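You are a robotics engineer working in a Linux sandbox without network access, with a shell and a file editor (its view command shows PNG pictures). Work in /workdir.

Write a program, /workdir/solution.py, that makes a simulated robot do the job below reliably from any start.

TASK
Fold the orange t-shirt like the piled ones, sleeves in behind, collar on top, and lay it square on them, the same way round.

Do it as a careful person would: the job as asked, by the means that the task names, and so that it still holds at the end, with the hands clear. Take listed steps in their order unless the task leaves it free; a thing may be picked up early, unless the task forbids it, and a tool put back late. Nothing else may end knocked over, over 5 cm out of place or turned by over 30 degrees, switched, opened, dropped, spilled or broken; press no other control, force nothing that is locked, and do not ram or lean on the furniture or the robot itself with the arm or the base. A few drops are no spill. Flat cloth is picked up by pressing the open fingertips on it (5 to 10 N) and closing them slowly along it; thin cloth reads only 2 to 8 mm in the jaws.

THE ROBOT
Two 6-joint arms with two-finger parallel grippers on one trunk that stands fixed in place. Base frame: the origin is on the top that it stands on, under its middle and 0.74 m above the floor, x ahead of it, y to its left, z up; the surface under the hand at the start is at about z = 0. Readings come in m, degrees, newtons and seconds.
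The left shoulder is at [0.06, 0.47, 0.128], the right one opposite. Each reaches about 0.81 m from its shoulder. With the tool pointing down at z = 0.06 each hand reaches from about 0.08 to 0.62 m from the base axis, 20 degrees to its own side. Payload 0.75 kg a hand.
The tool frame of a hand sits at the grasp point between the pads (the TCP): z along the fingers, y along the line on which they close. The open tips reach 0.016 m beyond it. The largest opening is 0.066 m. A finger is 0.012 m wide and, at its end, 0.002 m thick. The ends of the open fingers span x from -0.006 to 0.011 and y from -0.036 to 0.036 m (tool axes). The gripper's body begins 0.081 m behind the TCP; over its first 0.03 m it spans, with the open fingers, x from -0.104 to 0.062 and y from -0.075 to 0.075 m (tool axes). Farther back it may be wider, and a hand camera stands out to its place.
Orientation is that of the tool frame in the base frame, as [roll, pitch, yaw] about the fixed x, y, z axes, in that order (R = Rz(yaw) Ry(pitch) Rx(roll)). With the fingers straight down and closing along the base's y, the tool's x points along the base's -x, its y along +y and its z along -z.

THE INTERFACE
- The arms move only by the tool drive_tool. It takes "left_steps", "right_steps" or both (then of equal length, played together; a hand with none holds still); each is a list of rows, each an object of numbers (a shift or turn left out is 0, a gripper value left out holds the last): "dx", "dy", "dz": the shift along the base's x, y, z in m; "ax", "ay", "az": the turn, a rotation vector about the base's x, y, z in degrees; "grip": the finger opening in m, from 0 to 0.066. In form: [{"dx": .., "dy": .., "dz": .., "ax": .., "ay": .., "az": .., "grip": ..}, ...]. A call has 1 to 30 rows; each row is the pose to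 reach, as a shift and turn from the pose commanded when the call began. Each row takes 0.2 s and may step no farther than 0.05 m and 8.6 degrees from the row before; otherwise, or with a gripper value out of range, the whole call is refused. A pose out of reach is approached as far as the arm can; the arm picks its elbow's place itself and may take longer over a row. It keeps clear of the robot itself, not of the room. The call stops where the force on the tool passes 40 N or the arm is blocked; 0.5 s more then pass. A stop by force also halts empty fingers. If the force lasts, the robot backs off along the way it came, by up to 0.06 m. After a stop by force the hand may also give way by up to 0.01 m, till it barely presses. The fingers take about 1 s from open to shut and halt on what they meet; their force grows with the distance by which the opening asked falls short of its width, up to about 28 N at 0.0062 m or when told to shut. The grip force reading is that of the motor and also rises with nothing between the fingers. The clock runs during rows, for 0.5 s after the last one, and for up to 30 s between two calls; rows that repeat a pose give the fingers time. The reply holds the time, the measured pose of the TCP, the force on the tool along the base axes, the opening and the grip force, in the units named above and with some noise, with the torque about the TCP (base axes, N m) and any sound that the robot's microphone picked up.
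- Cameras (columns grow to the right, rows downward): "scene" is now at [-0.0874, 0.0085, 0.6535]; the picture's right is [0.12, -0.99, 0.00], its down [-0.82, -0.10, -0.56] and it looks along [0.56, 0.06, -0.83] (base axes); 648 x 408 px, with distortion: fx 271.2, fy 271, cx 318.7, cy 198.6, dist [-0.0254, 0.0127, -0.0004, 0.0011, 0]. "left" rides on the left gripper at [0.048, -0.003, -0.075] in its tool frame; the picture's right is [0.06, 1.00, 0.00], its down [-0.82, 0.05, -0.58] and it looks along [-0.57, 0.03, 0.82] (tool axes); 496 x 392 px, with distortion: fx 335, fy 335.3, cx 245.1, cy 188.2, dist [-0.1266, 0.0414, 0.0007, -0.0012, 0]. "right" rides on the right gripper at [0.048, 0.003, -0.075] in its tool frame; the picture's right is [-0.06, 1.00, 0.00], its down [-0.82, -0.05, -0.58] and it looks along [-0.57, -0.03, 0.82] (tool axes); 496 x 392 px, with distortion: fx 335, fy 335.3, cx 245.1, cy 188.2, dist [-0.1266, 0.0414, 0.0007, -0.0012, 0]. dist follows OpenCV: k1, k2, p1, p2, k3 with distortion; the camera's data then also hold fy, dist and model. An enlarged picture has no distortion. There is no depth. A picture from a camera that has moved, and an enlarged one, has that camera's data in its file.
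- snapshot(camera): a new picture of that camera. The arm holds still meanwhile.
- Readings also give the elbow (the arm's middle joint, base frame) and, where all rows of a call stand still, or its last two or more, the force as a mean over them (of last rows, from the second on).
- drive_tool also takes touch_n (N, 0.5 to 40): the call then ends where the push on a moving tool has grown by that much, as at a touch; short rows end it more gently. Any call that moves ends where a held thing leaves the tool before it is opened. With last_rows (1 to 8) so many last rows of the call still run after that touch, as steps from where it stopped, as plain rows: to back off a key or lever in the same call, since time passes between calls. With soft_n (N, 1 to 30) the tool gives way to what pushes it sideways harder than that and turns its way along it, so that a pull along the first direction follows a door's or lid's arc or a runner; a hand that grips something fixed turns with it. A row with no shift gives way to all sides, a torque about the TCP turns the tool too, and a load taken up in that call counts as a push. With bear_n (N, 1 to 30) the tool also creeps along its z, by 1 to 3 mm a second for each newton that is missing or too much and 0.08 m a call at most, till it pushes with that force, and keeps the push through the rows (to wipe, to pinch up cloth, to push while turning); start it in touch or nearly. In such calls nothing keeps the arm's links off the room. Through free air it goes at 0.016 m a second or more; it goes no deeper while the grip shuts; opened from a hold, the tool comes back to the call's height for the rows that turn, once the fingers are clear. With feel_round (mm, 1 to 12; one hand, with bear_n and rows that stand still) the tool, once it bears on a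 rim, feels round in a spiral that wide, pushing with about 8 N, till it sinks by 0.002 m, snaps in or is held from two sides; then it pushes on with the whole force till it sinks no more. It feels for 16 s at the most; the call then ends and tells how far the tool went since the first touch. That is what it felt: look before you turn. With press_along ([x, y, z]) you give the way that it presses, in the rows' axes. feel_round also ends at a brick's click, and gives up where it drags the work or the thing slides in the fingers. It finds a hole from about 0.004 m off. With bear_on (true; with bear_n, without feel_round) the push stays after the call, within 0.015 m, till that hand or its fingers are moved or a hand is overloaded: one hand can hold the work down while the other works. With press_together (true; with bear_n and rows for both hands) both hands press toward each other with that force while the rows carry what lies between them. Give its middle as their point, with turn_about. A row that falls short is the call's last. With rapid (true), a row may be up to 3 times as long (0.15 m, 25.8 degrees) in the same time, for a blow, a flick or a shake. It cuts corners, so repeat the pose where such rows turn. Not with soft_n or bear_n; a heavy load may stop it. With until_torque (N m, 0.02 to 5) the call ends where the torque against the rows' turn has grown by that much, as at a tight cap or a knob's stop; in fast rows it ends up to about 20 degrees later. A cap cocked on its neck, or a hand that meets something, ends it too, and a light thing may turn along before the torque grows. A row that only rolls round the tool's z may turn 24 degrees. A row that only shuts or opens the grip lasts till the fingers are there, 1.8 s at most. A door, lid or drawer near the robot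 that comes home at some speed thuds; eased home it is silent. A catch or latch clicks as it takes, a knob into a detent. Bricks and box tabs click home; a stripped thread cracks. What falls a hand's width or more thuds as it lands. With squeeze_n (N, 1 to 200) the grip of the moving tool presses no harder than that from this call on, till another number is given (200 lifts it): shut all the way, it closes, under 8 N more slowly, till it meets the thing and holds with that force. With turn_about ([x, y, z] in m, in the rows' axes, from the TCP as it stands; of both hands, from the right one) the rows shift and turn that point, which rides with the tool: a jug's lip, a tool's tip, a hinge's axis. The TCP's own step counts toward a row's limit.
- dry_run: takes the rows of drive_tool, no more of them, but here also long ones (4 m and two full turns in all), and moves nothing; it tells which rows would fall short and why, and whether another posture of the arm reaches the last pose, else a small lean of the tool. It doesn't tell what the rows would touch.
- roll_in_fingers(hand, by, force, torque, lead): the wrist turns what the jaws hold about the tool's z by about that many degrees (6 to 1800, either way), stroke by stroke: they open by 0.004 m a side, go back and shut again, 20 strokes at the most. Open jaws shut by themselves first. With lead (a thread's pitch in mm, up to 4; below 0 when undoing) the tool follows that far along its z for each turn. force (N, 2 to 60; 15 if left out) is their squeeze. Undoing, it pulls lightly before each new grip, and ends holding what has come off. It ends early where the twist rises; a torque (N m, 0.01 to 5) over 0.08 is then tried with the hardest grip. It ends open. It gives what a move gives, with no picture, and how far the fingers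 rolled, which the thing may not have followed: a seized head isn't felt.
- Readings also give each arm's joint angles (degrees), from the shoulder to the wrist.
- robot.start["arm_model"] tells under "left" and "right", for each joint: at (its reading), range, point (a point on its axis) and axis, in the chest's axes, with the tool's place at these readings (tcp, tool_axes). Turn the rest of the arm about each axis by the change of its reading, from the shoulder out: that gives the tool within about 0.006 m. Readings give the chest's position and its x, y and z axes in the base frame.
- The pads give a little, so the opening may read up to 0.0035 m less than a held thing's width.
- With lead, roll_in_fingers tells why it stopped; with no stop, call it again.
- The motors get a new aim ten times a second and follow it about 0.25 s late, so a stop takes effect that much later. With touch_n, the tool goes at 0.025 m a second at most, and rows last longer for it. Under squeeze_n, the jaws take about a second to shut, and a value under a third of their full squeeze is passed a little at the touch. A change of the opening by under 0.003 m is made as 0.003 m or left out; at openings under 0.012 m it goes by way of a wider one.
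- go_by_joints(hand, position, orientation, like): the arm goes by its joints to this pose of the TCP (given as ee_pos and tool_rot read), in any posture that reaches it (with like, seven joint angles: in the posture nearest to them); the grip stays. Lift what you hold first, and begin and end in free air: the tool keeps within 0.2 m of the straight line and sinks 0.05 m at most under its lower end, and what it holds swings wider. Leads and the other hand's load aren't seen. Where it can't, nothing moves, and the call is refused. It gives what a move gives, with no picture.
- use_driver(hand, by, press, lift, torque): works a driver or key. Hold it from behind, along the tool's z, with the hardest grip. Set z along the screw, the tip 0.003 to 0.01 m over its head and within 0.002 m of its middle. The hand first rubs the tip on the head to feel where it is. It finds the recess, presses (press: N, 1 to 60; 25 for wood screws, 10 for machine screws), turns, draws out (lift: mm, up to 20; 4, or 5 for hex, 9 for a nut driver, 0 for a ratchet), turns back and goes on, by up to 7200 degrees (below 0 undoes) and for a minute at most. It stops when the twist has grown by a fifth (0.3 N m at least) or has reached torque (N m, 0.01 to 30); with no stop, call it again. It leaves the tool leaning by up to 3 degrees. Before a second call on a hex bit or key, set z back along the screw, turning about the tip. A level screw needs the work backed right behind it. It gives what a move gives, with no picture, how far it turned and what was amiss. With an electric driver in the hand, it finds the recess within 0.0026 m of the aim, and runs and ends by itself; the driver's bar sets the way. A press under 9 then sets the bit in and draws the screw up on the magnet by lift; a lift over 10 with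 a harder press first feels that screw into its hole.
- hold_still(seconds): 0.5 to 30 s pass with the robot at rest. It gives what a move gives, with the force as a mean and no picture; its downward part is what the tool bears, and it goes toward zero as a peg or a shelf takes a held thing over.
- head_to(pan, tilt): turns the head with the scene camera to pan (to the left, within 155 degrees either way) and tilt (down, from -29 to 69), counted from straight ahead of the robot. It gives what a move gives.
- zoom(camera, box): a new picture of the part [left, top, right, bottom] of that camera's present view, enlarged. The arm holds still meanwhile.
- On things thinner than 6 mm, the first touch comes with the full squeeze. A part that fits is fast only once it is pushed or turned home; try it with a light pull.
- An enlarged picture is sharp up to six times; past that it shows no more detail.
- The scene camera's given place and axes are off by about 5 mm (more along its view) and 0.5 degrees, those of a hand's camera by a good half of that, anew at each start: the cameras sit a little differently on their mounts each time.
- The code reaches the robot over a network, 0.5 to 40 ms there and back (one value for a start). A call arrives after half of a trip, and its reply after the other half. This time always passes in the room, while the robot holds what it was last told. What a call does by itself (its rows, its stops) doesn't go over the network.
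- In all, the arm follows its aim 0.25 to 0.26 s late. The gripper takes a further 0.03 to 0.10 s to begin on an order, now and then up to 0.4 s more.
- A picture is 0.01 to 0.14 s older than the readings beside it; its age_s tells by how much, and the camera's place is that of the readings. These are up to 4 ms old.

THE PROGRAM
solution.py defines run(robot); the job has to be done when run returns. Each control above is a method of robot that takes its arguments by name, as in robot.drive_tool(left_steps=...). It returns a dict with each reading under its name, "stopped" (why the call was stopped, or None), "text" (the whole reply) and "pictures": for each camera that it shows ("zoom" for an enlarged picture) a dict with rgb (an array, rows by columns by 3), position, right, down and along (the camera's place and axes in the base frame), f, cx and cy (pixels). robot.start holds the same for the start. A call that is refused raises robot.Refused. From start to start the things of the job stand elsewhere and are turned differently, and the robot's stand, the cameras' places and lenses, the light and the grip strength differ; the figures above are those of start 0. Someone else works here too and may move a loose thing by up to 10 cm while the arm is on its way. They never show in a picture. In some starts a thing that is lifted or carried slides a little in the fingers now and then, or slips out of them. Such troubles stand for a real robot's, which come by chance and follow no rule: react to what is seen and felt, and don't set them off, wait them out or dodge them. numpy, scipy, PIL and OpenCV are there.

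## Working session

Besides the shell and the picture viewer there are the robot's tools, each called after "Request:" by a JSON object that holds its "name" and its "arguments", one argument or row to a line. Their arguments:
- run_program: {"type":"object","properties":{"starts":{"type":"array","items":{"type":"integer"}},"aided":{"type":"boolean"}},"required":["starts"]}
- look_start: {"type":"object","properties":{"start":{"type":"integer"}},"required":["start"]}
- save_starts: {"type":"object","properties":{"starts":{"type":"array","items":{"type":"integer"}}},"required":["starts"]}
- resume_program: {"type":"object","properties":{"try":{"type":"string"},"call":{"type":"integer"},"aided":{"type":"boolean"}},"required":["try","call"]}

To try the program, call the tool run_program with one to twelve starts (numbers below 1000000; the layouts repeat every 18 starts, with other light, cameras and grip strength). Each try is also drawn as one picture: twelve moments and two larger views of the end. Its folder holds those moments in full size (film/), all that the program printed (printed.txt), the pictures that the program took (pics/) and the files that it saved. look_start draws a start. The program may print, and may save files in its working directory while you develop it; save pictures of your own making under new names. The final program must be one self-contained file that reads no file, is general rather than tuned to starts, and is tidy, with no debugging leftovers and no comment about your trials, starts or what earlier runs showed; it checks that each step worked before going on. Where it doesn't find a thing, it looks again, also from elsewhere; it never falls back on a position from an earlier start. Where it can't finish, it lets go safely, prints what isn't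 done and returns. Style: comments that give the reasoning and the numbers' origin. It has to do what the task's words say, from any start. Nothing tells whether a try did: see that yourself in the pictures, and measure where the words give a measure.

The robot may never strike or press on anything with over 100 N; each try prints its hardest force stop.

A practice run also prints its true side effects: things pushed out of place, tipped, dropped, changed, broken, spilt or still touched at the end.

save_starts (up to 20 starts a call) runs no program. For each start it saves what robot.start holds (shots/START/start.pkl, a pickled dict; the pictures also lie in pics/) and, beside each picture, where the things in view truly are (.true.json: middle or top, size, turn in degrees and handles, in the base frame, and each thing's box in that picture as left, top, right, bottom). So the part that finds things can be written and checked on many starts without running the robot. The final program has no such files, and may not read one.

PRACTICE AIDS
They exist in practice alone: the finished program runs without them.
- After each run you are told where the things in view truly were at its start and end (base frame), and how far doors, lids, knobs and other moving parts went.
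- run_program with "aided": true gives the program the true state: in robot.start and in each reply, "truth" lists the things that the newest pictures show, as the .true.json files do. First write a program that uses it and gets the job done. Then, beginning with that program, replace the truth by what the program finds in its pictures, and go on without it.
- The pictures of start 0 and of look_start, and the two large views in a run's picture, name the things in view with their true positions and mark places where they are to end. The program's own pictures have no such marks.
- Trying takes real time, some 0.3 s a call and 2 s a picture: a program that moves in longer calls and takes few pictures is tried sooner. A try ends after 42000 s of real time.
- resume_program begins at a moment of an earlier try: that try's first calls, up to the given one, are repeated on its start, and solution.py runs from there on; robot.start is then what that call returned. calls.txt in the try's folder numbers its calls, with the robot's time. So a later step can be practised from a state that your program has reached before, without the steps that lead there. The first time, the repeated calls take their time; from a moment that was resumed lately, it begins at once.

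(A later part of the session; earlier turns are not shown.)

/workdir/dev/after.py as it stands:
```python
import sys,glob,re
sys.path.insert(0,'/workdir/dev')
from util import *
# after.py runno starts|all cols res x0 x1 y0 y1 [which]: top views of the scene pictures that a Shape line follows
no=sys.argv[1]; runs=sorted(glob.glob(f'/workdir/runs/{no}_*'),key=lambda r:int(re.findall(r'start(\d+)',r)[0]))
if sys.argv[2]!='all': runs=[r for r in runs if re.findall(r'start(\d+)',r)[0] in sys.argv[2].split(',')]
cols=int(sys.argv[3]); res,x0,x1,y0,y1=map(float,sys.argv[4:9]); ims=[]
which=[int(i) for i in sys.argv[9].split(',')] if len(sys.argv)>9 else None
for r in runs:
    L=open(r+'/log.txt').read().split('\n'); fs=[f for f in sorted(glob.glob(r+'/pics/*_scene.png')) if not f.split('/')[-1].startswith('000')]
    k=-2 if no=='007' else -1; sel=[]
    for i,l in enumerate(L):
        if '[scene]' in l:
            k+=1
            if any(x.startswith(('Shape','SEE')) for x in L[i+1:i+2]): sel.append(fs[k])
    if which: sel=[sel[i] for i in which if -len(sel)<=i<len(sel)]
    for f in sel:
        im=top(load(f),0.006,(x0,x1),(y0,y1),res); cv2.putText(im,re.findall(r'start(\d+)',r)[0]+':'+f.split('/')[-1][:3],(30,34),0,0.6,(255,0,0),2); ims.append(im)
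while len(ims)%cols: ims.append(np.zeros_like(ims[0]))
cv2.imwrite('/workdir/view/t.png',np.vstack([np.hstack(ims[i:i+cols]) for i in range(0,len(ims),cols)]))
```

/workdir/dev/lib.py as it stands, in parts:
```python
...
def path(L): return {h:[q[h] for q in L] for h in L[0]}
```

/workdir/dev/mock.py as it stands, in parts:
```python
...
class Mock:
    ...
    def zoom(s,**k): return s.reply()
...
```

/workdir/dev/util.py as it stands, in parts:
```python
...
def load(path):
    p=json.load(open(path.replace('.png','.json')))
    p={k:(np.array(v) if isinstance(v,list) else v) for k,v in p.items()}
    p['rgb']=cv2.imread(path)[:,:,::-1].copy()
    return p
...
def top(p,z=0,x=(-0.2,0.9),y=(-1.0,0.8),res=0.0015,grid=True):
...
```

Request:
{"name": "run_program", "arguments": {
  "starts": [18,19,20,21,22,23,25,29,30,31,33,35],
  "aided": true
}}

```text
start 18: the program ran to its end; ended at 305 s after 241 calls; force stops 0; side effects: none; picture: runs/014_start18/film.png
truly, at the start (base frame, m): work t-shirt middle [0.305, 0.002, 0.007], its own corners (two of the hem, then the upper outer ends) [[0.471, 0.162, 0.002], [0.259, -0.288, 0.002], [0.268, -0.342, 0.008], [0.506, 0.33, 0.018]], the middle of its top edge [0.261, 0.04, 0.01], 46% lying open
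truly, at the end (base frame, m): work t-shirt middle [0.375, -0.585, 0.05], its own corners (two of the hem, then the upper outer ends) [[0.539, -0.569, 0.044], [0.458, -0.721, 0.055], [0.427, -0.723, 0.054], [0.444, -0.605, 0.059]], the middle of its top edge [0.55, -0.619, 0.041], 29% lying open; folded work t-shirt middle [0.383, -0.606, 0.029], turned -107.0 degrees; folded work t-shirt middle [0.398, -0.598, 0.009], turned -107.0 degrees

start 19: the program ran to its end; ended at 461 s after 347 calls; force stops 7, the hardest at 40 N; side effects: work pile was pushed out of place; picture: runs/014_start19/film.png
truly, at the start (base frame, m): work t-shirt middle [0.359, -0.02, 0.007], its own corners (two of the hem, then the upper outer ends) [[0.499, 0.163, 0.002], [0.356, -0.313, 0.002], [0.373, -0.365, 0.008], [0.509, 0.335, 0.018]], the middle of its top edge [0.309, 0.012, 0.01], 45% lying open
truly, at the end (base frame, m): work t-shirt middle [0.392, -0.217, 0.05], its own corners (two of the hem, then the upper outer ends) [[0.545, -0.138, 0.047], [0.528, -0.344, 0.045], [0.499, -0.362, 0.055], [0.486, -0.114, 0.051]], the middle of its top edge [0.572, -0.186, 0.041], 32% lying open

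start 20: the program ran to its end; ended at 326 s after 253 calls; force stops 1, the hardest at 40 N; side effects: none; picture: runs/014_start20/film.png
truly, at the start (base frame, m): work t-shirt middle [0.353, 0.044, 0.007], its own corners (two of the hem, then the upper outer ends) [[0.444, 0.255, 0.002], [0.422, -0.241, 0.002], [0.451, -0.287, 0.008], [0.412, 0.424, 0.018]], the middle of its top edge [0.297, 0.062, 0.01], 46% lying open
truly, at the end (base frame, m): work t-shirt middle [0.445, -0.601, 0.051], its own corners (two of the hem, then the upper outer ends) [[0.575, -0.517, 0.05], [0.584, -0.717, 0.038], [0.539, -0.735, 0.041], [0.493, -0.577, 0.044]], the middle of its top edge [0.63, -0.583, 0.041], 31% lying open; folded work t-shirt middle [0.447, -0.59, 0.029], turned -83.0 degrees; folded work t-shirt middle [0.465, -0.581, 0.009], turned -85.0 degrees

start 21: the program ran to its end; ended at 324 s after 246 calls; force stops 1, the hardest at 40 N; side effects: none; picture: runs/014_start21/film.png
truly, at the start (base frame, m): work t-shirt middle [0.417, -0.065, 0.007], its own corners (two of the hem, then the upper outer ends) [[0.574, 0.104, 0.002], [0.386, -0.357, 0.002], [0.398, -0.41, 0.008], [0.599, 0.273, 0.018]], the middle of its top edge [0.37, -0.029, 0.01], 46% lying open
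truly, at the end (base frame, m): work t-shirt middle [0.447, -0.654, 0.051], its own corners (two of the hem, then the upper outer ends) [[0.582, -0.588, 0.048], [0.572, -0.748, 0.064], [0.538, -0.791, 0.049], [0.54, -0.541, 0.054]], the middle of its top edge [0.631, -0.655, 0.041], 32% lying open; folded work t-shirt middle [0.449, -0.648, 0.029], turned -89.0 degrees; folded work t-shirt middle [0.465, -0.641, 0.009], turned -90.0 degrees

start 22: the program ran to its end; ended at 360 s after 283 calls; force stops 2, the hardest at 40 N; side effects: none; picture: runs/014_start22/film.png
truly, at the start (base frame, m): work t-shirt middle [0.375, 0.038, 0.007], its own corners (two of the hem, then the upper outer ends) [[0.514, 0.222, 0.002], [0.375, -0.256, 0.002], [0.392, -0.307, 0.008], [0.522, 0.393, 0.018]], the middle of its top edge [0.325, 0.069, 0.01], 45% lying open
truly, at the end (base frame, m): work t-shirt middle [0.486, -0.525, 0.052], its own corners (two of the hem, then the upper outer ends) [[0.626, -0.406, 0.049], [0.627, -0.619, 0.054], [0.59, -0.659, 0.055], [0.553, -0.404, 0.049]], the middle of its top edge [0.668, -0.489, 0.041], 30% lying open; folded work t-shirt middle [0.492, -0.528, 0.029], turned -85.0 degrees; folded work t-shirt middle [0.503, -0.516, 0.009], turned -87.0 degrees

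start 23: the program ran to its end; ended at 409 s after 309 calls; force stops 0; side effects: none; picture: runs/014_start23/film.png
truly, at the start (base frame, m): work t-shirt middle [0.447, 0.18, 0.007], its own corners (two of the hem, then the upper outer ends) [[0.569, 0.375, 0.002], [0.472, -0.112, 0.002], [0.494, -0.162, 0.008], [0.562, 0.547, 0.018]], the middle of its top edge [0.395, 0.206, 0.01], 46% lying open
truly, at the end (base frame, m): work t-shirt middle [0.368, -0.386, 0.051], its own corners (two of the hem, then the upper outer ends) [[0.521, -0.343, 0.048], [0.486, -0.513, 0.045], [0.45, -0.527, 0.061], [0.42, -0.331, 0.061]], the middle of its top edge [0.551, -0.386, 0.041], 30% lying open; folded work t-shirt middle [0.379, -0.398, 0.029], turned -97.0 degrees; folded work t-shirt middle [0.399, -0.395, 0.009], turned -95.0 degrees

start 25: the program ran to its end; ended at 335 s after 262 calls; force stops 0; side effects: none; picture: runs/014_start25/film.png
truly, at the start (base frame, m): work t-shirt middle [0.364, -0.008, 0.007], its own corners (two of the hem, then the upper outer ends) [[0.552, 0.125, 0.002], [0.273, -0.287, 0.002], [0.274, -0.341, 0.008], [0.612, 0.286, 0.018]], the middle of its top edge [0.326, 0.037, 0.01], 46% lying open; folded work t-shirt middle [0.442, -0.627, 0.029], turned -70.0 degrees
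truly, at the end (base frame, m): work t-shirt middle [0.456, -0.617, 0.05], its own corners (two of the hem, then the upper outer ends) [[0.543, -0.49, 0.048], [0.63, -0.656, 0.052], [0.598, -0.722, 0.035], [0.473, -0.51, 0.063]], the middle of its top edge [0.63, -0.549, 0.041], 32% lying open; folded work t-shirt middle [0.465, -0.626, 0.029], turned -67.0 degrees; folded work t-shirt middle [0.471, -0.621, 0.009], turned -69.0 degrees

start 29: the program ran to its end; ended at 436 s after 328 calls; force stops 8, the hardest at 40 N; side effects: work pile was pushed out of place; picture: runs/014_start29/film.png
truly, at the start (base frame, m): work t-shirt middle [0.371, -0.027, 0.007], its own corners (two of the hem, then the upper outer ends) [[0.53, 0.14, 0.002], [0.336, -0.319, 0.002], [0.348, -0.372, 0.008], [0.558, 0.309, 0.018]], the middle of its top edge [0.325, 0.009, 0.01], 46% lying open
truly, at the end (base frame, m): work t-shirt middle [0.447, -0.233, 0.051], its own corners (two of the hem, then the upper outer ends) [[0.585, -0.09, 0.043], [0.579, -0.32, 0.052], [0.537, -0.333, 0.06], [0.534, -0.166, 0.045]], the middle of its top edge [0.632, -0.216, 0.041], 31% lying open

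start 30: the program ran to its end; ended at 52 s after 44 calls; force stops 0; side effects: none; picture: runs/014_start30/film.png
truly, at the start (base frame, m): work t-shirt middle [0.364, 0.026, 0.007], its own corners (two of the hem, then the upper outer ends) [[0.54, 0.175, 0.002], [0.299, -0.26, 0.002], [0.304, -0.314, 0.008], [0.586, 0.341, 0.018]], the middle of its top edge [0.322, 0.067, 0.01], 46% lying open
truly, at the end (base frame, m): work t-shirt middle [0.374, 0.225, 0.016], its own corners (two of the hem, then the upper outer ends) [[0.54, 0.354, 0.002], [0.306, 0.085, 0.056], [0.296, 0.118, 0.064], [0.578, 0.519, 0.018]], the middle of its top edge [0.331, 0.231, 0.01], 34% lying open; folded work t-shirt middle [0.368, -0.608, 0.029], turned -91.0 degrees; folded work t-shirt middle [0.385, -0.618, 0.009], turned -94.0 degrees

start 31: the program ran to its end; ended at 459 s after 335 calls; force stops 0; side effects: work pile was pushed out of place; picture: runs/014_start31/film.png
truly, at the start (base frame, m): work t-shirt middle [0.364, -0.03, 0.007], its own corners (two of the hem, then the upper outer ends) [[0.559, 0.093, 0.002], [0.259, -0.304, 0.002], [0.257, -0.358, 0.008], [0.627, 0.25, 0.018]], the middle of its top edge [0.328, 0.017, 0.01], 46% lying open
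truly, at the end (base frame, m): work t-shirt middle [0.337, -0.556, 0.053], its own corners (two of the hem, then the upper outer ends) [[0.477, -0.57, 0.048], [0.404, -0.686, 0.043], [0.384, -0.7, 0.042], [0.457, -0.531, 0.052]], the middle of its top edge [0.509, -0.63, 0.041], 30% lying open; folded work t-shirt middle [0.341, -0.568, 0.029], turned -116.0 degrees; folded work t-shirt middle [0.359, -0.561, 0.009], turned -115.0 degrees

start 33: the program ran to its end; ended at 70 s after 50 calls; force stops 0; side effects: none; picture: runs/014_start33/film.png
truly, at the start (base frame, m): work t-shirt middle [0.378, -0.024, 0.007], its own corners (two of the hem, then the upper outer ends) [[0.462, 0.191, 0.002], [0.457, -0.307, 0.002], [0.488, -0.352, 0.008], [0.423, 0.358, 0.018]], the middle of its top edge [0.321, -0.008, 0.01], 46% lying open
truly, at the end (base frame, m): work t-shirt middle [0.381, 0.216, 0.016], its own corners (two of the hem, then the upper outer ends) [[0.543, 0.352, 0.002], [0.313, 0.097, 0.066], [0.272, 0.098, 0.029], [0.571, 0.521, 0.018]], the middle of its top edge [0.34, 0.219, 0.01], 34% lying open; folded work t-shirt middle [0.391, -0.625, 0.029], turned -106.0 degrees; folded work t-shirt middle [0.403, -0.629, 0.009], turned -109.0 degrees

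start 35: the program ran to its end; ended at 423 s after 318 calls; force stops 2, the hardest at 40 N; side effects: none; picture: runs/014_start35/film.png
truly, at the start (base frame, m): work t-shirt middle [0.428, -0.031, 0.007], its own corners (two of the hem, then the upper outer ends) [[0.553, 0.163, 0.002], [0.449, -0.323, 0.002], [0.47, -0.373, 0.008], [0.549, 0.335, 0.018]], the middle of its top edge [0.376, -0.003, 0.01], 45% lying open; folded work t-shirt middle [0.344, -0.62, 0.029], turned -108.0 degrees
truly, at the end (base frame, m): work t-shirt middle [0.36, -0.621, 0.049], its own corners (two of the hem, then the upper outer ends) [[0.5, -0.569, 0.049], [0.451, -0.792, 0.05], [0.399, -0.797, 0.024], [0.485, -0.548, 0.056]], the middle of its top edge [0.528, -0.689, 0.041], 32% lying open; folded work t-shirt middle [0.37, -0.631, 0.029], turned -110.0 degrees; folded work t-shirt middle [0.381, -0.624, 0.009], turned -112.0 degrees
```

```bash
cd /workdir; for d in runs/014_*; do echo "=== $d $(head -1 $d/log.txt)"; grep -E "^Shape|MISSED|AGAIN|Not done|pinch [0-9]|sleeve sticks|PLACED|top_z .* neck \[|Traceback|Error|REFUSED|MOVED|  foot" $d/log.txt | grep -v TRUE | sed 's/Frame//; s/array//g' | cut -c1-260; done
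```

```text
=== runs/014_start18 {}
  pinch 2.0 0.0035
Shape ([0.374 0.031], -2.5) length 0.687 widths 0.383 0.395 collar->low 0.153 ->high 0.231 notch 0.024 area 0.271
  sleeve sticks out 0.006776576540951262 at 0.12387126450993699
Shape ([0.374 0.031], -2.5) length 0.687 widths 0.383 0.395 collar->low 0.153 ->high 0.230 notch 0.024 area 0.271
Shape ([0.316 0.034], -1.6) length 0.684 widths 0.291 0.278 collar->low 0.154 ->high 0.137 notch 0.021 area 0.191
Shape ([0.328 0.297], -3.1) length 0.687 widths 0.294 0.273 collar->low 0.151 ->high 0.143 notch 0.021 area 0.193
Shape ([0.328 0.297], -3.1) length 0.687 widths 0.293 0.273 collar->low 0.151 ->high 0.142 notch 0.021 area 0.193
Shape ([ 0.312 -0.014], 4.1) length 0.351 widths 0.301 0.303 collar->low 0.164 ->high 0.137 notch 0.019 area 0.101
Shape ([0.317 0.25 ], 12.6) length 0.344 widths 0.311 0.301 collar->low 0.170 ->high 0.141 notch 0.019 area 0.100
Shape ([0.317 0.25 ], 12.7) length 0.344 widths 0.311 0.300 collar->low 0.170 ->high 0.141 notch 0.019 area 0.100
  foot {'left': ([ 0.003,  0.003,  0.003,  0.003,  0.002, -0.002]), 'right': ([0.002, 0.002, 0.003, 0.003, 0.003, 0.004])}
PLACED pile ([ 0.377 -0.142], 6.4) []
   top_z 0.079 neck [0.16, 0.032] corners [[0.13, 0.17], [-0.181, 0.135], [-0.172, -0.116], [0.138, -0.14]] own [[0.134, 0.076], [0.105, -0.092], [0.077, -0.103], [0.057, 0.013]]
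=== runs/014_start19 {'far_u': 0.275, 'far_turn': 0.5, 'droop': 0.05}
  pinch 2.0 0.0046
Shape ([0.36  0.033], -1.2) length 0.667 widths 0.391 0.385 collar->low 0.146 ->high 0.245 notch 0.018 area 0.265
Shape ([0.359 0.03 ], -1.4) length 0.678 widths 0.375 0.385 collar->low 0.137 ->high 0.238 notch 0.019 area 0.265
  sleeve sticks out 0.010824555997617733 at 0.13917854345354347
Shape ([0.359 0.029], -1.4) length 0.677 widths 0.375 0.384 collar->low 0.142 ->high 0.234 notch 0.019 area 0.265
Shape ([0.302 0.026], 0.5) length 0.678 widths 0.278 0.282 collar->low 0.152 ->high 0.127 notch 0.018 area 0.187
Shape ([0.327 0.281], -4.0) length 0.670 widths 0.271 0.280 collar->low 0.143 ->high 0.128 notch 0.009 area 0.185
Shape ([0.327 0.281], -4.0) length 0.671 widths 0.270 0.280 collar->low 0.139 ->high 0.131 notch 0.010 area 0.185
Shape ([ 0.318 -0.024], 1.1) length 0.342 widths 0.284 0.308 collar->low 0.159 ->high 0.124 notch 0.017 area 0.096
Shape ([0.32  0.252], 15.4) length 0.340 widths 0.291 0.305 collar->low 0.167 ->high 0.124 notch 0.017 area 0.096
Shape ([0.32  0.252], 15.2) length 0.340 widths 0.291 0.305 collar->low 0.167 ->high 0.124 notch 0.017 area 0.096
  foot {'left': ([-0.008, -0.009, -0.01 , -0.011, -0.013, -0.021]), 'right': ([-0.003, -0.003, -0.003, -0.004, -0.004, -0.004])}
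PLACED pile ([ 0.402 -0.149], 12.1) []
   top_z 0.076 neck [0.168, 0.029] corners [[0.145, 0.158], [-0.168, 0.133], [-0.167, -0.151], [0.145, -0.168]] own [[0.14, 0.077], [0.127, -0.13], [0.099, -0.149], [0.08, 0.1]]
Not done: the pile is not back in its place; the pile does not go where it is pushed.
=== runs/014_start20 {'far_turn': 0.5, 's': 0.045}
  pinch 2.0 0.0
  pinch 3.0 0.0045
Shape ([0.385 0.013], -4.0) length 0.655 widths 0.366 0.392 collar->low 0.135 ->high 0.231 notch 0.005 area 0.259
Shape ([0.38  0.015], -3.1) length 0.681 widths 0.359 0.382 collar->low 0.116 ->high 0.243 notch 0.012 area 0.262
  sleeve sticks out -0.0 at 0.6837523393121911
Shape ([0.38  0.015], -3.1) length 0.681 widths 0.358 0.382 collar->low 0.116 ->high 0.242 notch 0.012 area 0.262
Shape ([0.323 0.009], -1.9) length 0.673 widths 0.264 0.286 collar->low 0.120 ->high 0.144 notch 0.007 area 0.184
Shape ([0.325 0.287], -3.2) length 0.669 widths 0.292 0.271 collar->low 0.127 ->high 0.164 notch 0.015 area 0.186
Shape ([0.325 0.287], -3.2) length 0.669 widths 0.292 0.271 collar->low 0.127 ->high 0.164 notch 0.016 area 0.186
Shape ([ 0.301 -0.042], -0.8) length 0.352 widths 0.292 0.316 collar->low 0.128 ->high 0.164 notch 0.016 area 0.102
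Shape ([0.316 0.248], 15.4) length 0.345 widths 0.299 0.317 collar->low 0.136 ->high 0.163 notch 0.018 area 0.101
Shape ([0.316 0.248], 15.4) length 0.345 widths 0.299 0.317 collar->low 0.136 ->high 0.163 notch 0.018 area 0.101
  foot {'left': ([-0.002, -0.002, -0.002, -0.002, -0.002, -0.004]), 'right': ([0.008, 0.007, 0.006, 0.005, 0.004, 0.003])}
PLACED pile ([ 0.411 -0.163], 18.8) []
   top_z 0.071 neck [0.179, -0.008] corners [[0.165, 0.151], [-0.162, 0.144], [-0.17, -0.144], [0.145, -0.163]] own [[0.131, 0.064], [0.119, -0.14], [0.071, -0.155], [0.043, 0.014]]
=== runs/014_start21 {'far_u': 0.35, 'droop': 0.05, 'deep': 0.04}
  pinch 2.0 0.0041
Shape ([0.374 0.009], -5.1) length 0.670 widths 0.361 0.399 collar->low 0.117 ->high 0.244 notch 0.000 area 0.256
Shape ([0.373 0.01 ], -5.1) length 0.679 widths 0.359 0.394 collar->low 0.156 ->high 0.203 notch 0.002 area 0.258
  sleeve sticks out -0.0 at 0.6840679156538247
Shape ([0.373 0.01 ], -5.1) length 0.679 widths 0.359 0.394 collar->low 0.156 ->high 0.203 notch 0.002 area 0.258
  MISSED ['right']
Shape ([0.334 0.016], -3.1) length 0.676 widths 0.294 0.287 collar->low 0.127 ->high 0.167 notch 0.003 area 0.193
Shape ([0.325 0.268], -3.0) length 0.627 widths 0.300 0.267 collar->low 0.165 ->high 0.135 notch 0.025 area 0.178
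Shape ([0.325 0.268], -3.0) length 0.627 widths 0.300 0.267 collar->low 0.165 ->high 0.135 notch 0.024 area 0.178
Shape ([ 0.302 -0.033], 1.5) length 0.353 widths 0.327 0.314 collar->low 0.165 ->high 0.163 notch 0.016 area 0.107
Shape ([0.322 0.239], 13.0) length 0.348 widths 0.339 0.309 collar->low 0.170 ->high 0.168 notch 0.017 area 0.106
Shape ([0.322 0.239], 13.3) length 0.347 widths 0.339 0.310 collar->low 0.170 ->high 0.168 notch 0.017 area 0.106
  foot {'left': ([-0.006, -0.006, -0.007, -0.008, -0.01 ]), 'right': ([-0.012, -0.013, -0.013, -0.014, -0.014, -0.015])}
PLACED pile ([ 0.405 -0.157], 8.7) []
   top_z 0.077 neck [0.183, -0.009] corners [[0.161, 0.149], [-0.159, 0.14], [-0.156, -0.161], [0.156, -0.172]] own [[0.135, 0.058], [0.126, -0.104], [0.093, -0.147], [0.092, 0.106]]
=== runs/014_start22 {'far_u': 0.275, 'far_turn': 0.5, 's': 0.045, 'droop': 0.05}
  pinch 2.0 0.0067
  pinch 1.0 0.0045
Shape ([0.368 0.033], -1.3) length 0.672 widths 0.400 0.370 collar->low 0.154 ->high 0.246 notch 0.018 area 0.263
Shape ([0.368 0.032], -1.6) length 0.681 widths 0.384 0.368 collar->low 0.146 ->high 0.237 notch 0.017 area 0.263
  sleeve sticks out 0.04917461214949575 at 0.14300933605920846
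Shape ([0.37  0.029], -1.7) length 0.682 widths 0.380 0.369 collar->low 0.142 ->high 0.238 notch 0.017 area 0.260
Shape ([0.319 0.026], 0.2) length 0.679 widths 0.281 0.283 collar->low 0.144 ->high 0.136 notch 0.019 area 0.188
Shape ([0.323 0.281], -3.0) length 0.675 widths 0.279 0.279 collar->low 0.143 ->high 0.135 notch 0.018 area 0.185
Shape ([0.323 0.281], -3.0) length 0.675 widths 0.279 0.279 collar->low 0.143 ->high 0.135 notch 0.018 area 0.185
Shape ([ 0.301 -0.024], 1.2) length 0.346 widths 0.283 0.305 collar->low 0.146 ->high 0.137 notch 0.018 area 0.098
Shape ([0.31  0.249], 14.3) length 0.342 widths 0.289 0.302 collar->low 0.145 ->high 0.144 notch 0.018 area 0.097
Shape ([0.31  0.249], 14.2) length 0.341 widths 0.289 0.302 collar->low 0.145 ->high 0.144 notch 0.018 area 0.097
  foot {'left': ([ 0.006,  0.005,  0.004,  0.003, -0.   , -0.007]), 'right': ([0.003, 0.004, 0.003, 0.002, 0.002, 0.002])}
PLACED pile ([ 0.411 -0.143], 16.4) []
   top_z 0.077 neck [0.174, 0.018] corners [[0.154, 0.144], [-0.164, 0.125], [-0.174, -0.123], [0.154, -0.143]] own [[0.14, 0.103], [0.122, -0.109], [0.084, -0.146], [0.067, 0.112]]
=== runs/014_start23 {'far_turn': 0.5, 'deep': 0.04}
  pinch 2.0 0.0037
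Shape ([0.353 0.051], -1.0) length 0.666 widths 0.379 0.396 collar->low 0.128 ->high 0.252 notch 0.025 area 0.265
Shape ([0.352 0.051], -1.1) length 0.686 widths 0.364 0.393 collar->low 0.116 ->high 0.248 notch 0.024 area 0.267
  sleeve sticks out 0.021654813655870676 at 0.14936550160397244
Shape ([0.352 0.051], -1.1) length 0.686 widths 0.364 0.393 collar->low 0.116 ->high 0.248 notch 0.024 area 0.267
Shape ([0.294 0.043], 0.8) length 0.688 widths 0.257 0.292 collar->low 0.119 ->high 0.138 notch 0.024 area 0.187
Shape ([0.323 0.289], -3.4) length 0.687 widths 0.267 0.290 collar->low 0.117 ->high 0.150 notch 0.022 area 0.190
Shape ([0.323 0.289], -3.4) length 0.687 widths 0.267 0.289 collar->low 0.117 ->high 0.150 notch 0.022 area 0.190
Shape ([ 0.325 -0.033], -1.1) length 0.341 widths 0.302 0.301 collar->low 0.162 ->high 0.140 notch 0.018 area 0.098
Shape ([0.323 0.255], 14.7) length 0.340 widths 0.305 0.305 collar->low 0.164 ->high 0.141 notch 0.019 area 0.098
Shape ([0.323 0.255], 14.5) length 0.340 widths 0.304 0.304 collar->low 0.160 ->high 0.144 notch 0.019 area 0.098
  foot {'left': ([ 0.004,  0.004,  0.003,  0.002, -0.002]), 'right': ([ 0.001, -0.   , -0.   , -0.002, -0.003, -0.003])}
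PLACED pile ([ 0.382 -0.139], 8.9) []
   top_z 0.078 neck [0.161, 0.024] corners [[0.133, 0.163], [-0.179, 0.127], [-0.178, -0.136], [0.149, -0.136]] own [[0.126, 0.063], [0.115, -0.112], [0.082, -0.13], [0.024, 0.061]]
=== runs/014_start25 {'far_u': 0.35, 's': 0.045}
  pinch 2.0 0.0072
  pinch 1.0 0.007
  pinch 1.0 0.0054
  pinch 1.0 0.0036
Shape ([0.384 0.033], -0.5) length 0.671 widths 0.353 0.399 collar->low 0.168 ->high 0.185 notch 0.006 area 0.259
Shape ([0.384 0.033], -0.8) length 0.683 widths 0.353 0.398 collar->low 0.160 ->high 0.193 notch 0.007 area 0.263
  sleeve sticks out 0.005291766072366126 at 0.12619352842925016
Shape ([0.384 0.032], -0.7) length 0.683 widths 0.353 0.398 collar->low 0.160 ->high 0.193 notch 0.007 area 0.263
Shape ([0.329 0.031], -0.2) length 0.671 widths 0.267 0.289 collar->low 0.170 ->high 0.097 notch -0.001 area 0.186
Shape ([0.332 0.294], -4.9) length 0.681 widths 0.299 0.277 collar->low 0.132 ->high 0.166 notch 0.020 area 0.197
Shape ([0.332 0.294], -4.9) length 0.681 widths 0.299 0.277 collar->low 0.132 ->high 0.167 notch 0.020 area 0.197
Shape ([ 0.305 -0.031], 4.4) length 0.346 widths 0.349 0.310 collar->low 0.191 ->high 0.158 notch 0.017 area 0.107
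Shape ([0.316 0.256], 15.0) length 0.343 widths 0.363 0.309 collar->low 0.201 ->high 0.162 notch 0.019 area 0.107
Shape ([0.316 0.255], 15.0) length 0.343 widths 0.360 0.310 collar->low 0.198 ->high 0.162 notch 0.019 area 0.107
  foot {'left': ([ 0.001,  0.001, -0.   , -0.   , -0.001, -0.004]), 'right': ([0.006, 0.006, 0.006, 0.006, 0.005, 0.005])}
PLACED pile ([ 0.39  -0.152], 11.6) []
   top_z 0.075 neck [0.173, -0.0] corners [[0.142, 0.166], [-0.176, 0.145], [-0.168, -0.143], [0.148, -0.158]] own [[0.117, 0.086], [0.133, -0.099], [0.079, -0.148], [0.044, 0.096]]
=== runs/014_start29 {'droop': 0.05, 'deep': 0.032}
  pinch 2.0 0.0034
Shape ([0.369 0.046], -1.7) length 0.687 widths 0.386 0.390 collar->low 0.143 ->high 0.243 notch 0.019 area 0.271
  sleeve sticks out 0.0058154499901172845 at 0.1297477696666671
Shape ([0.369 0.046], -1.7) length 0.687 widths 0.386 0.390 collar->low 0.143 ->high 0.243 notch 0.019 area 0.271
Shape ([0.313 0.043], 0.2) length 0.691 widths 0.278 0.292 collar->low 0.143 ->high 0.135 notch 0.019 area 0.193
Shape ([0.326 0.267], -3.4) length 0.637 widths 0.277 0.289 collar->low 0.142 ->high 0.135 notch 0.018 area 0.179
Shape ([0.326 0.267], -3.4) length 0.637 widths 0.277 0.288 collar->low 0.139 ->high 0.139 notch 0.018 area 0.179
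Shape ([ 0.305 -0.024], -2.3) length 0.358 widths 0.299 0.299 collar->low 0.146 ->high 0.153 notch 0.019 area 0.102
Shape ([0.317 0.25 ], 13.7) length 0.357 widths 0.303 0.301 collar->low 0.144 ->high 0.159 notch 0.019 area 0.102
Shape ([0.317 0.25 ], 13.7) length 0.356 widths 0.300 0.302 collar->low 0.142 ->high 0.159 notch 0.018 area 0.103
  foot {'left': ([ 0.01 ,  0.009,  0.008,  0.007,  0.005, -0.001]), 'right': ([0.012, 0.011, 0.01 , 0.009, 0.009, 0.008])}
PLACED pile ([ 0.446 -0.146], 19.7) []
   top_z 0.077 neck [0.17, -0.022] corners [[0.158, 0.131], [-0.172, 0.127], [-0.192, -0.141], [0.138, -0.168]] own [[0.143, 0.109], [0.103, -0.118], [0.059, -0.124], [0.08, 0.041]]
Not done: the pile is not back in its place; the pile does not go where it is pushed.
=== runs/014_start30 {'far_u': 0.275, 'far_turn': 0.5, 'deep': 0.04}
  pinch 2.0 0.0
  pinch 3.0 0.004
AGAIN first_side the edge of the cloth is not where it was seen
Not done: the shirt is not folded and on the pile; the loose shirt cannot be made out.
PLACED pile ([ 0.368 -0.606], -1.4) [([0.368, -0.608], -1.0), ([0.385, -0.618], -4.0)]
   top_z 0.099 neck [-0.057, 0.836] corners [[-0.09, 1.069], [-0.189, 0.713], [0.046, 0.666], [0.184, 1.146]] own [[0.149, 0.964], [-0.078, 0.689], [-0.089, 0.722], [0.183, 1.13]]
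=== runs/014_start31 {'far_turn': 0.5, 'droop': 0.05}
  pinch 2.0 0.0035
Shape ([0.371 0.014], -4.9) length 0.668 widths 0.363 0.391 collar->low 0.135 ->high 0.228 notch 0.007 area 0.258
Shape ([0.37  0.014], -4.4) length 0.689 widths 0.372 0.387 collar->low 0.129 ->high 0.244 notch 0.012 area 0.265
  sleeve sticks out -0.0 at 0.6908020365756056
Shape ([0.37  0.014], -4.4) length 0.688 widths 0.373 0.387 collar->low 0.129 ->high 0.244 notch 0.010 area 0.265
  MISSED ['right']
Shape ([0.316 0.013], 0.5) length 0.676 widths 0.266 0.283 collar->low 0.139 ->high 0.127 notch 0.005 area 0.182
Shape ([0.326 0.289], -3.9) length 0.678 widths 0.269 0.268 collar->low 0.201 ->high 0.069 notch 0.011 area 0.178
Shape ([0.326 0.289], -3.9) length 0.678 widths 0.270 0.268 collar->low 0.201 ->high 0.069 notch 0.011 area 0.178
Shape ([ 0.301 -0.034], 2.3) length 0.357 widths 0.300 0.303 collar->low 0.159 ->high 0.141 notch 0.010 area 0.101
Shape ([0.309 0.253], 15.3) length 0.353 widths 0.328 0.304 collar->low 0.171 ->high 0.157 notch 0.015 area 0.104
Shape ([0.309 0.253], 15.2) length 0.353 widths 0.328 0.304 collar->low 0.170 ->high 0.157 notch 0.014 area 0.104
  foot {'left': ([-0.007, -0.008, -0.008, -0.009, -0.011, -0.012]), 'right': ([-0.   , -0.   , -0.   ,  0.001,  0.002,  0.003])}
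PLACED pile ([ 0.395 -0.154], 4.5) []
   top_z 0.079 neck [0.177, 0.022] corners [[0.162, 0.156], [-0.174, 0.142], [-0.174, -0.116], [0.145, -0.156]] own [[0.119, 0.06], [0.109, -0.078], [0.097, -0.1], [0.084, 0.086]]
Not done: the pile is not back in its place; the pile does not go where it is pushed.
=== runs/014_start33 {'far_u': 0.35, 'deep': 0.032}
  pinch 2.0 0.0007
  pinch 3.0 0.0015
  pinch 4.0 0.0024
AGAIN first_side the edge of the cloth is not where it was seen
Not done: the shirt is not folded and on the pile; the shirt is out of reach.
PLACED pile ([ 0.377 -0.616], -17.0) [([0.391, -0.625], -16.0), ([0.403, -0.629], -19.0)]
   top_z 0.11 neck [-0.28, 0.788] corners [[-0.387, 0.998], [-0.363, 0.616], [-0.144, 0.645], [-0.155, 1.161]] own [[-0.125, 0.974], [-0.27, 0.663], [-0.31, 0.652], [-0.148, 1.144]]
=== runs/014_start35 {'s': 0.045, 'droop': 0.05, 'deep': 0.04}
  pinch 2.0 0.0034
Shape ([0.362 0.01 ], -1.0) length 0.679 widths 0.395 0.388 collar->low 0.157 ->high 0.238 notch 0.021 area 0.265
  sleeve sticks out 0.02871099115952481 at 0.12777469101795477
Shape ([0.362 0.009], -1.0) length 0.678 widths 0.395 0.388 collar->low 0.157 ->high 0.238 notch 0.020 area 0.265
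Shape ([0.312 0.011], 1.7) length 0.679 widths 0.286 0.283 collar->low 0.158 ->high 0.127 notch 0.018 area 0.190
Shape ([0.329 0.28 ], -3.2) length 0.656 widths 0.275 0.279 collar->low 0.141 ->high 0.135 notch 0.010 area 0.183
Shape ([0.329 0.28 ], -3.2) length 0.656 widths 0.275 0.279 collar->low 0.149 ->high 0.126 notch 0.009 area 0.183
Shape ([ 0.291 -0.031], 1.8) length 0.346 widths 0.305 0.309 collar->low 0.144 ->high 0.161 notch 0.018 area 0.102
Shape ([0.313 0.252], 13.4) length 0.342 widths 0.308 0.310 collar->low 0.149 ->high 0.158 notch 0.019 area 0.101
Shape ([0.313 0.252], 13.4) length 0.343 widths 0.307 0.310 collar->low 0.149 ->high 0.158 notch 0.018 area 0.101
  foot {'left': ([-0.011, -0.011, -0.012, -0.013, -0.013, -0.015]), 'right': ([-0.013, -0.014, -0.014, -0.014, -0.014, -0.014])}
PLACED pile ([ 0.394 -0.157], 10.6) []
   top_z 0.072 neck [0.179, 0.008] corners [[0.169, 0.14], [-0.174, 0.147], [-0.154, -0.138], [0.156, -0.161]] own [[0.111, 0.097], [0.141, -0.115], [0.096, -0.154], [0.089, 0.112]]
```

```bash
cd /workdir && python - <<'EOF'
import glob,cv2,numpy as np,re
ims=[]
for r in sorted(glob.glob('runs/014_*')):
    z=sorted(glob.glob(r+'/pics/*zoom.png'))
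    if not z: continue
    im=cv2.imread(z[-1]); im=cv2.resize(im,(480,440),interpolation=cv2.INTER_AREA); cv2.putText(im,r[-2:],(5,25),0,0.9,(255,0,0),2); ims.append(im)
while len(ims)%4: ims.append(np.zeros_like(ims[0]))
cv2.imwrite('view/z.png',np.vstack([np.hstack(ims[i:i+4]) for i in range(0,len(ims),4)]))
EOF
```

```text
(no output)
```

View /workdir/view/z.png

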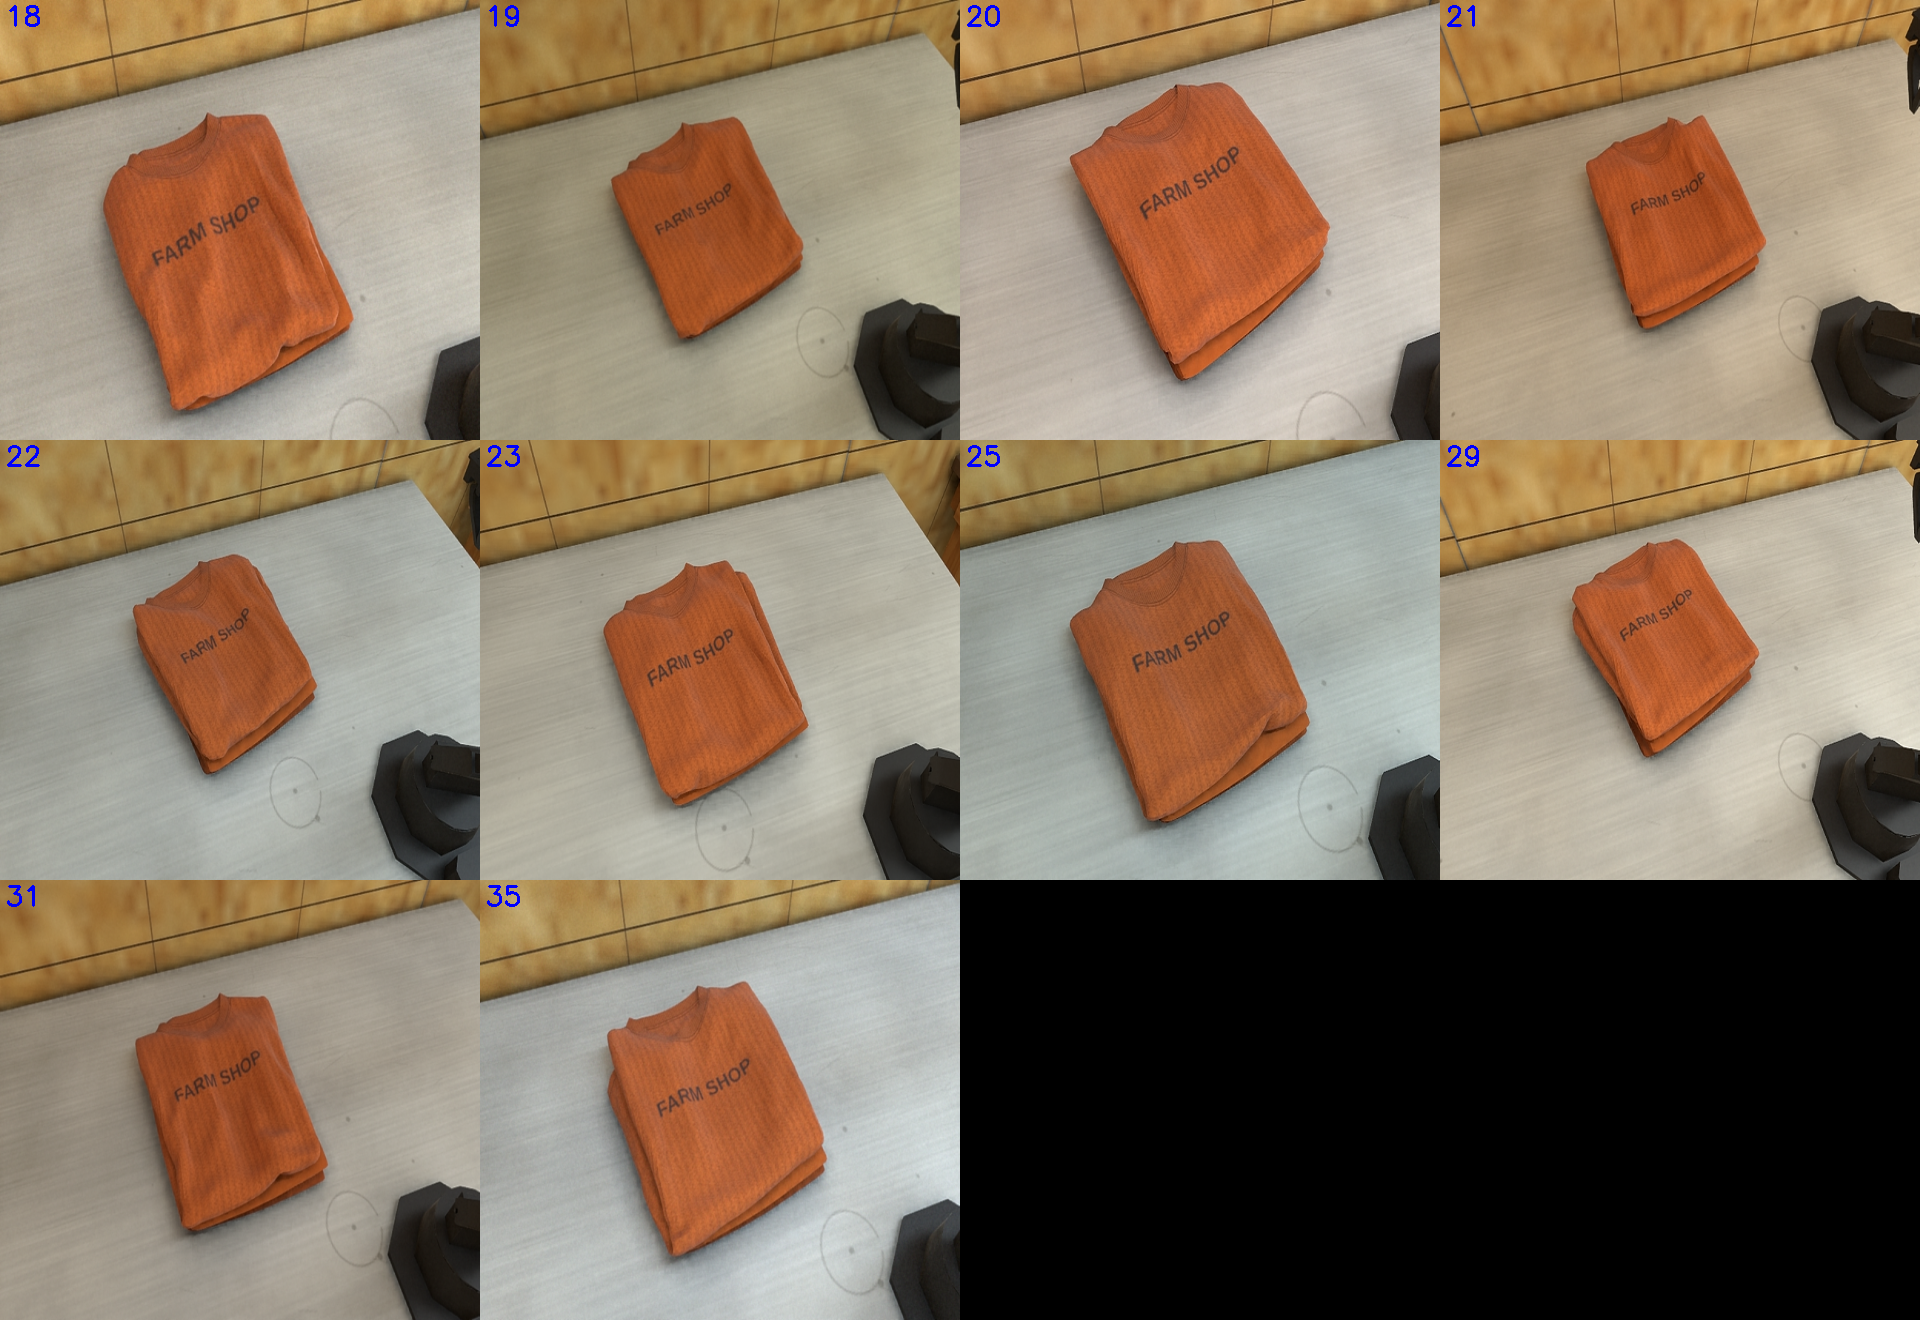

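```bash
cd /workdir && python dev/after.py 014 all 4 0.0018 0.1 0.72 -0.38 0.44 0 && cp view/t.png view/t1.png && python - <<'EOF'
import sys,glob,re
sys.path.insert(0,'/workdir/dev')
from util import *
def shapes(r):
    L=open(r+'/log.txt').read().split('\n'); fs=[f for f in sorted(glob.glob(r+'/pics/*_scene.png')) if not f.split('/')[-1].startswith('000')]
    k=-1; out=[]; last=''
    for i,l in enumerate(L):
        m=re.match(r'\s*\d+ (\S+)\s+t=',l)
        if m and not any(w in m[1] for w in('bear','aim')): last=m[1] if 'park' not in m[1] else last
        if '[scene]' in l:
            k+=1
            if L[i+1].startswith('Shape'): out.append((last,fs[k]))
    return out
open('/workdir/dev/st.py','w').write('''import sys,glob,re
sys.path.insert(0,'/workdir/dev')
from util import *
# st.py runno starts|all cols res x0 x1 y0 y1 step : top view of the first Shape after the last call of that step
no=sys.argv[1]; runs=sorted(glob.glob(f'/workdir/runs/{no}_*'),key=lambda r:int(re.findall(r'start(\\d+)',r)[0]))
if sys.argv[2]!='all': runs=[r for r in runs if re.findall(r'start(\\d+)',r)[0] in sys.argv[2].split(',')]
cols=int(sys.argv[3]); res,x0,x1,y0,y1=map(float,sys.argv[4:9]); ims=[]
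for r in runs:
  for step in sys.argv[9].split(','):
    L=open(r+'/log.txt').read().split('\\n'); fs=[f for f in sorted(glob.glob(r+'/pics/*_scene.png')) if not f.split('/')[-1].startswith('000')]
    k=-1; f=None; armed=False
    for i,l in enumerate(L):
        if re.match(r'\\s*\\d+ \\S*'+step,l): armed=True
        if '[scene]' in l:
            k+=1
            if armed and L[i+1].startswith('Shape'): f=fs[k]; armed=False
    if f:
        im=top(load(f),0.008,(x0,x1),(y0,y1),res); cv2.putText(im,re.findall(r'start(\\d+)',r)[0]+':'+f.split('/')[-1][:3],(30,34),0,0.6,(255,0,0),2); ims.append(im)
while len(ims)%cols: ims.append(np.zeros_like(ims[0]))
cv2.imwrite('/workdir/view/t.png',np.vstack([np.hstack(ims[i:i+cols]) for i in range(0,len(ims),cols)]))
''')
EOF
python dev/st.py 014 all 4 0.0018 0.1 0.52 -0.38 0.44 second_side; cp view/t.png view/t2.png; python dev/st.py 014 all 5 0.0013 0.1 0.52 -0.26 0.22 halve; cp view/t.png view/t3.png
```

```text
(no output)
```

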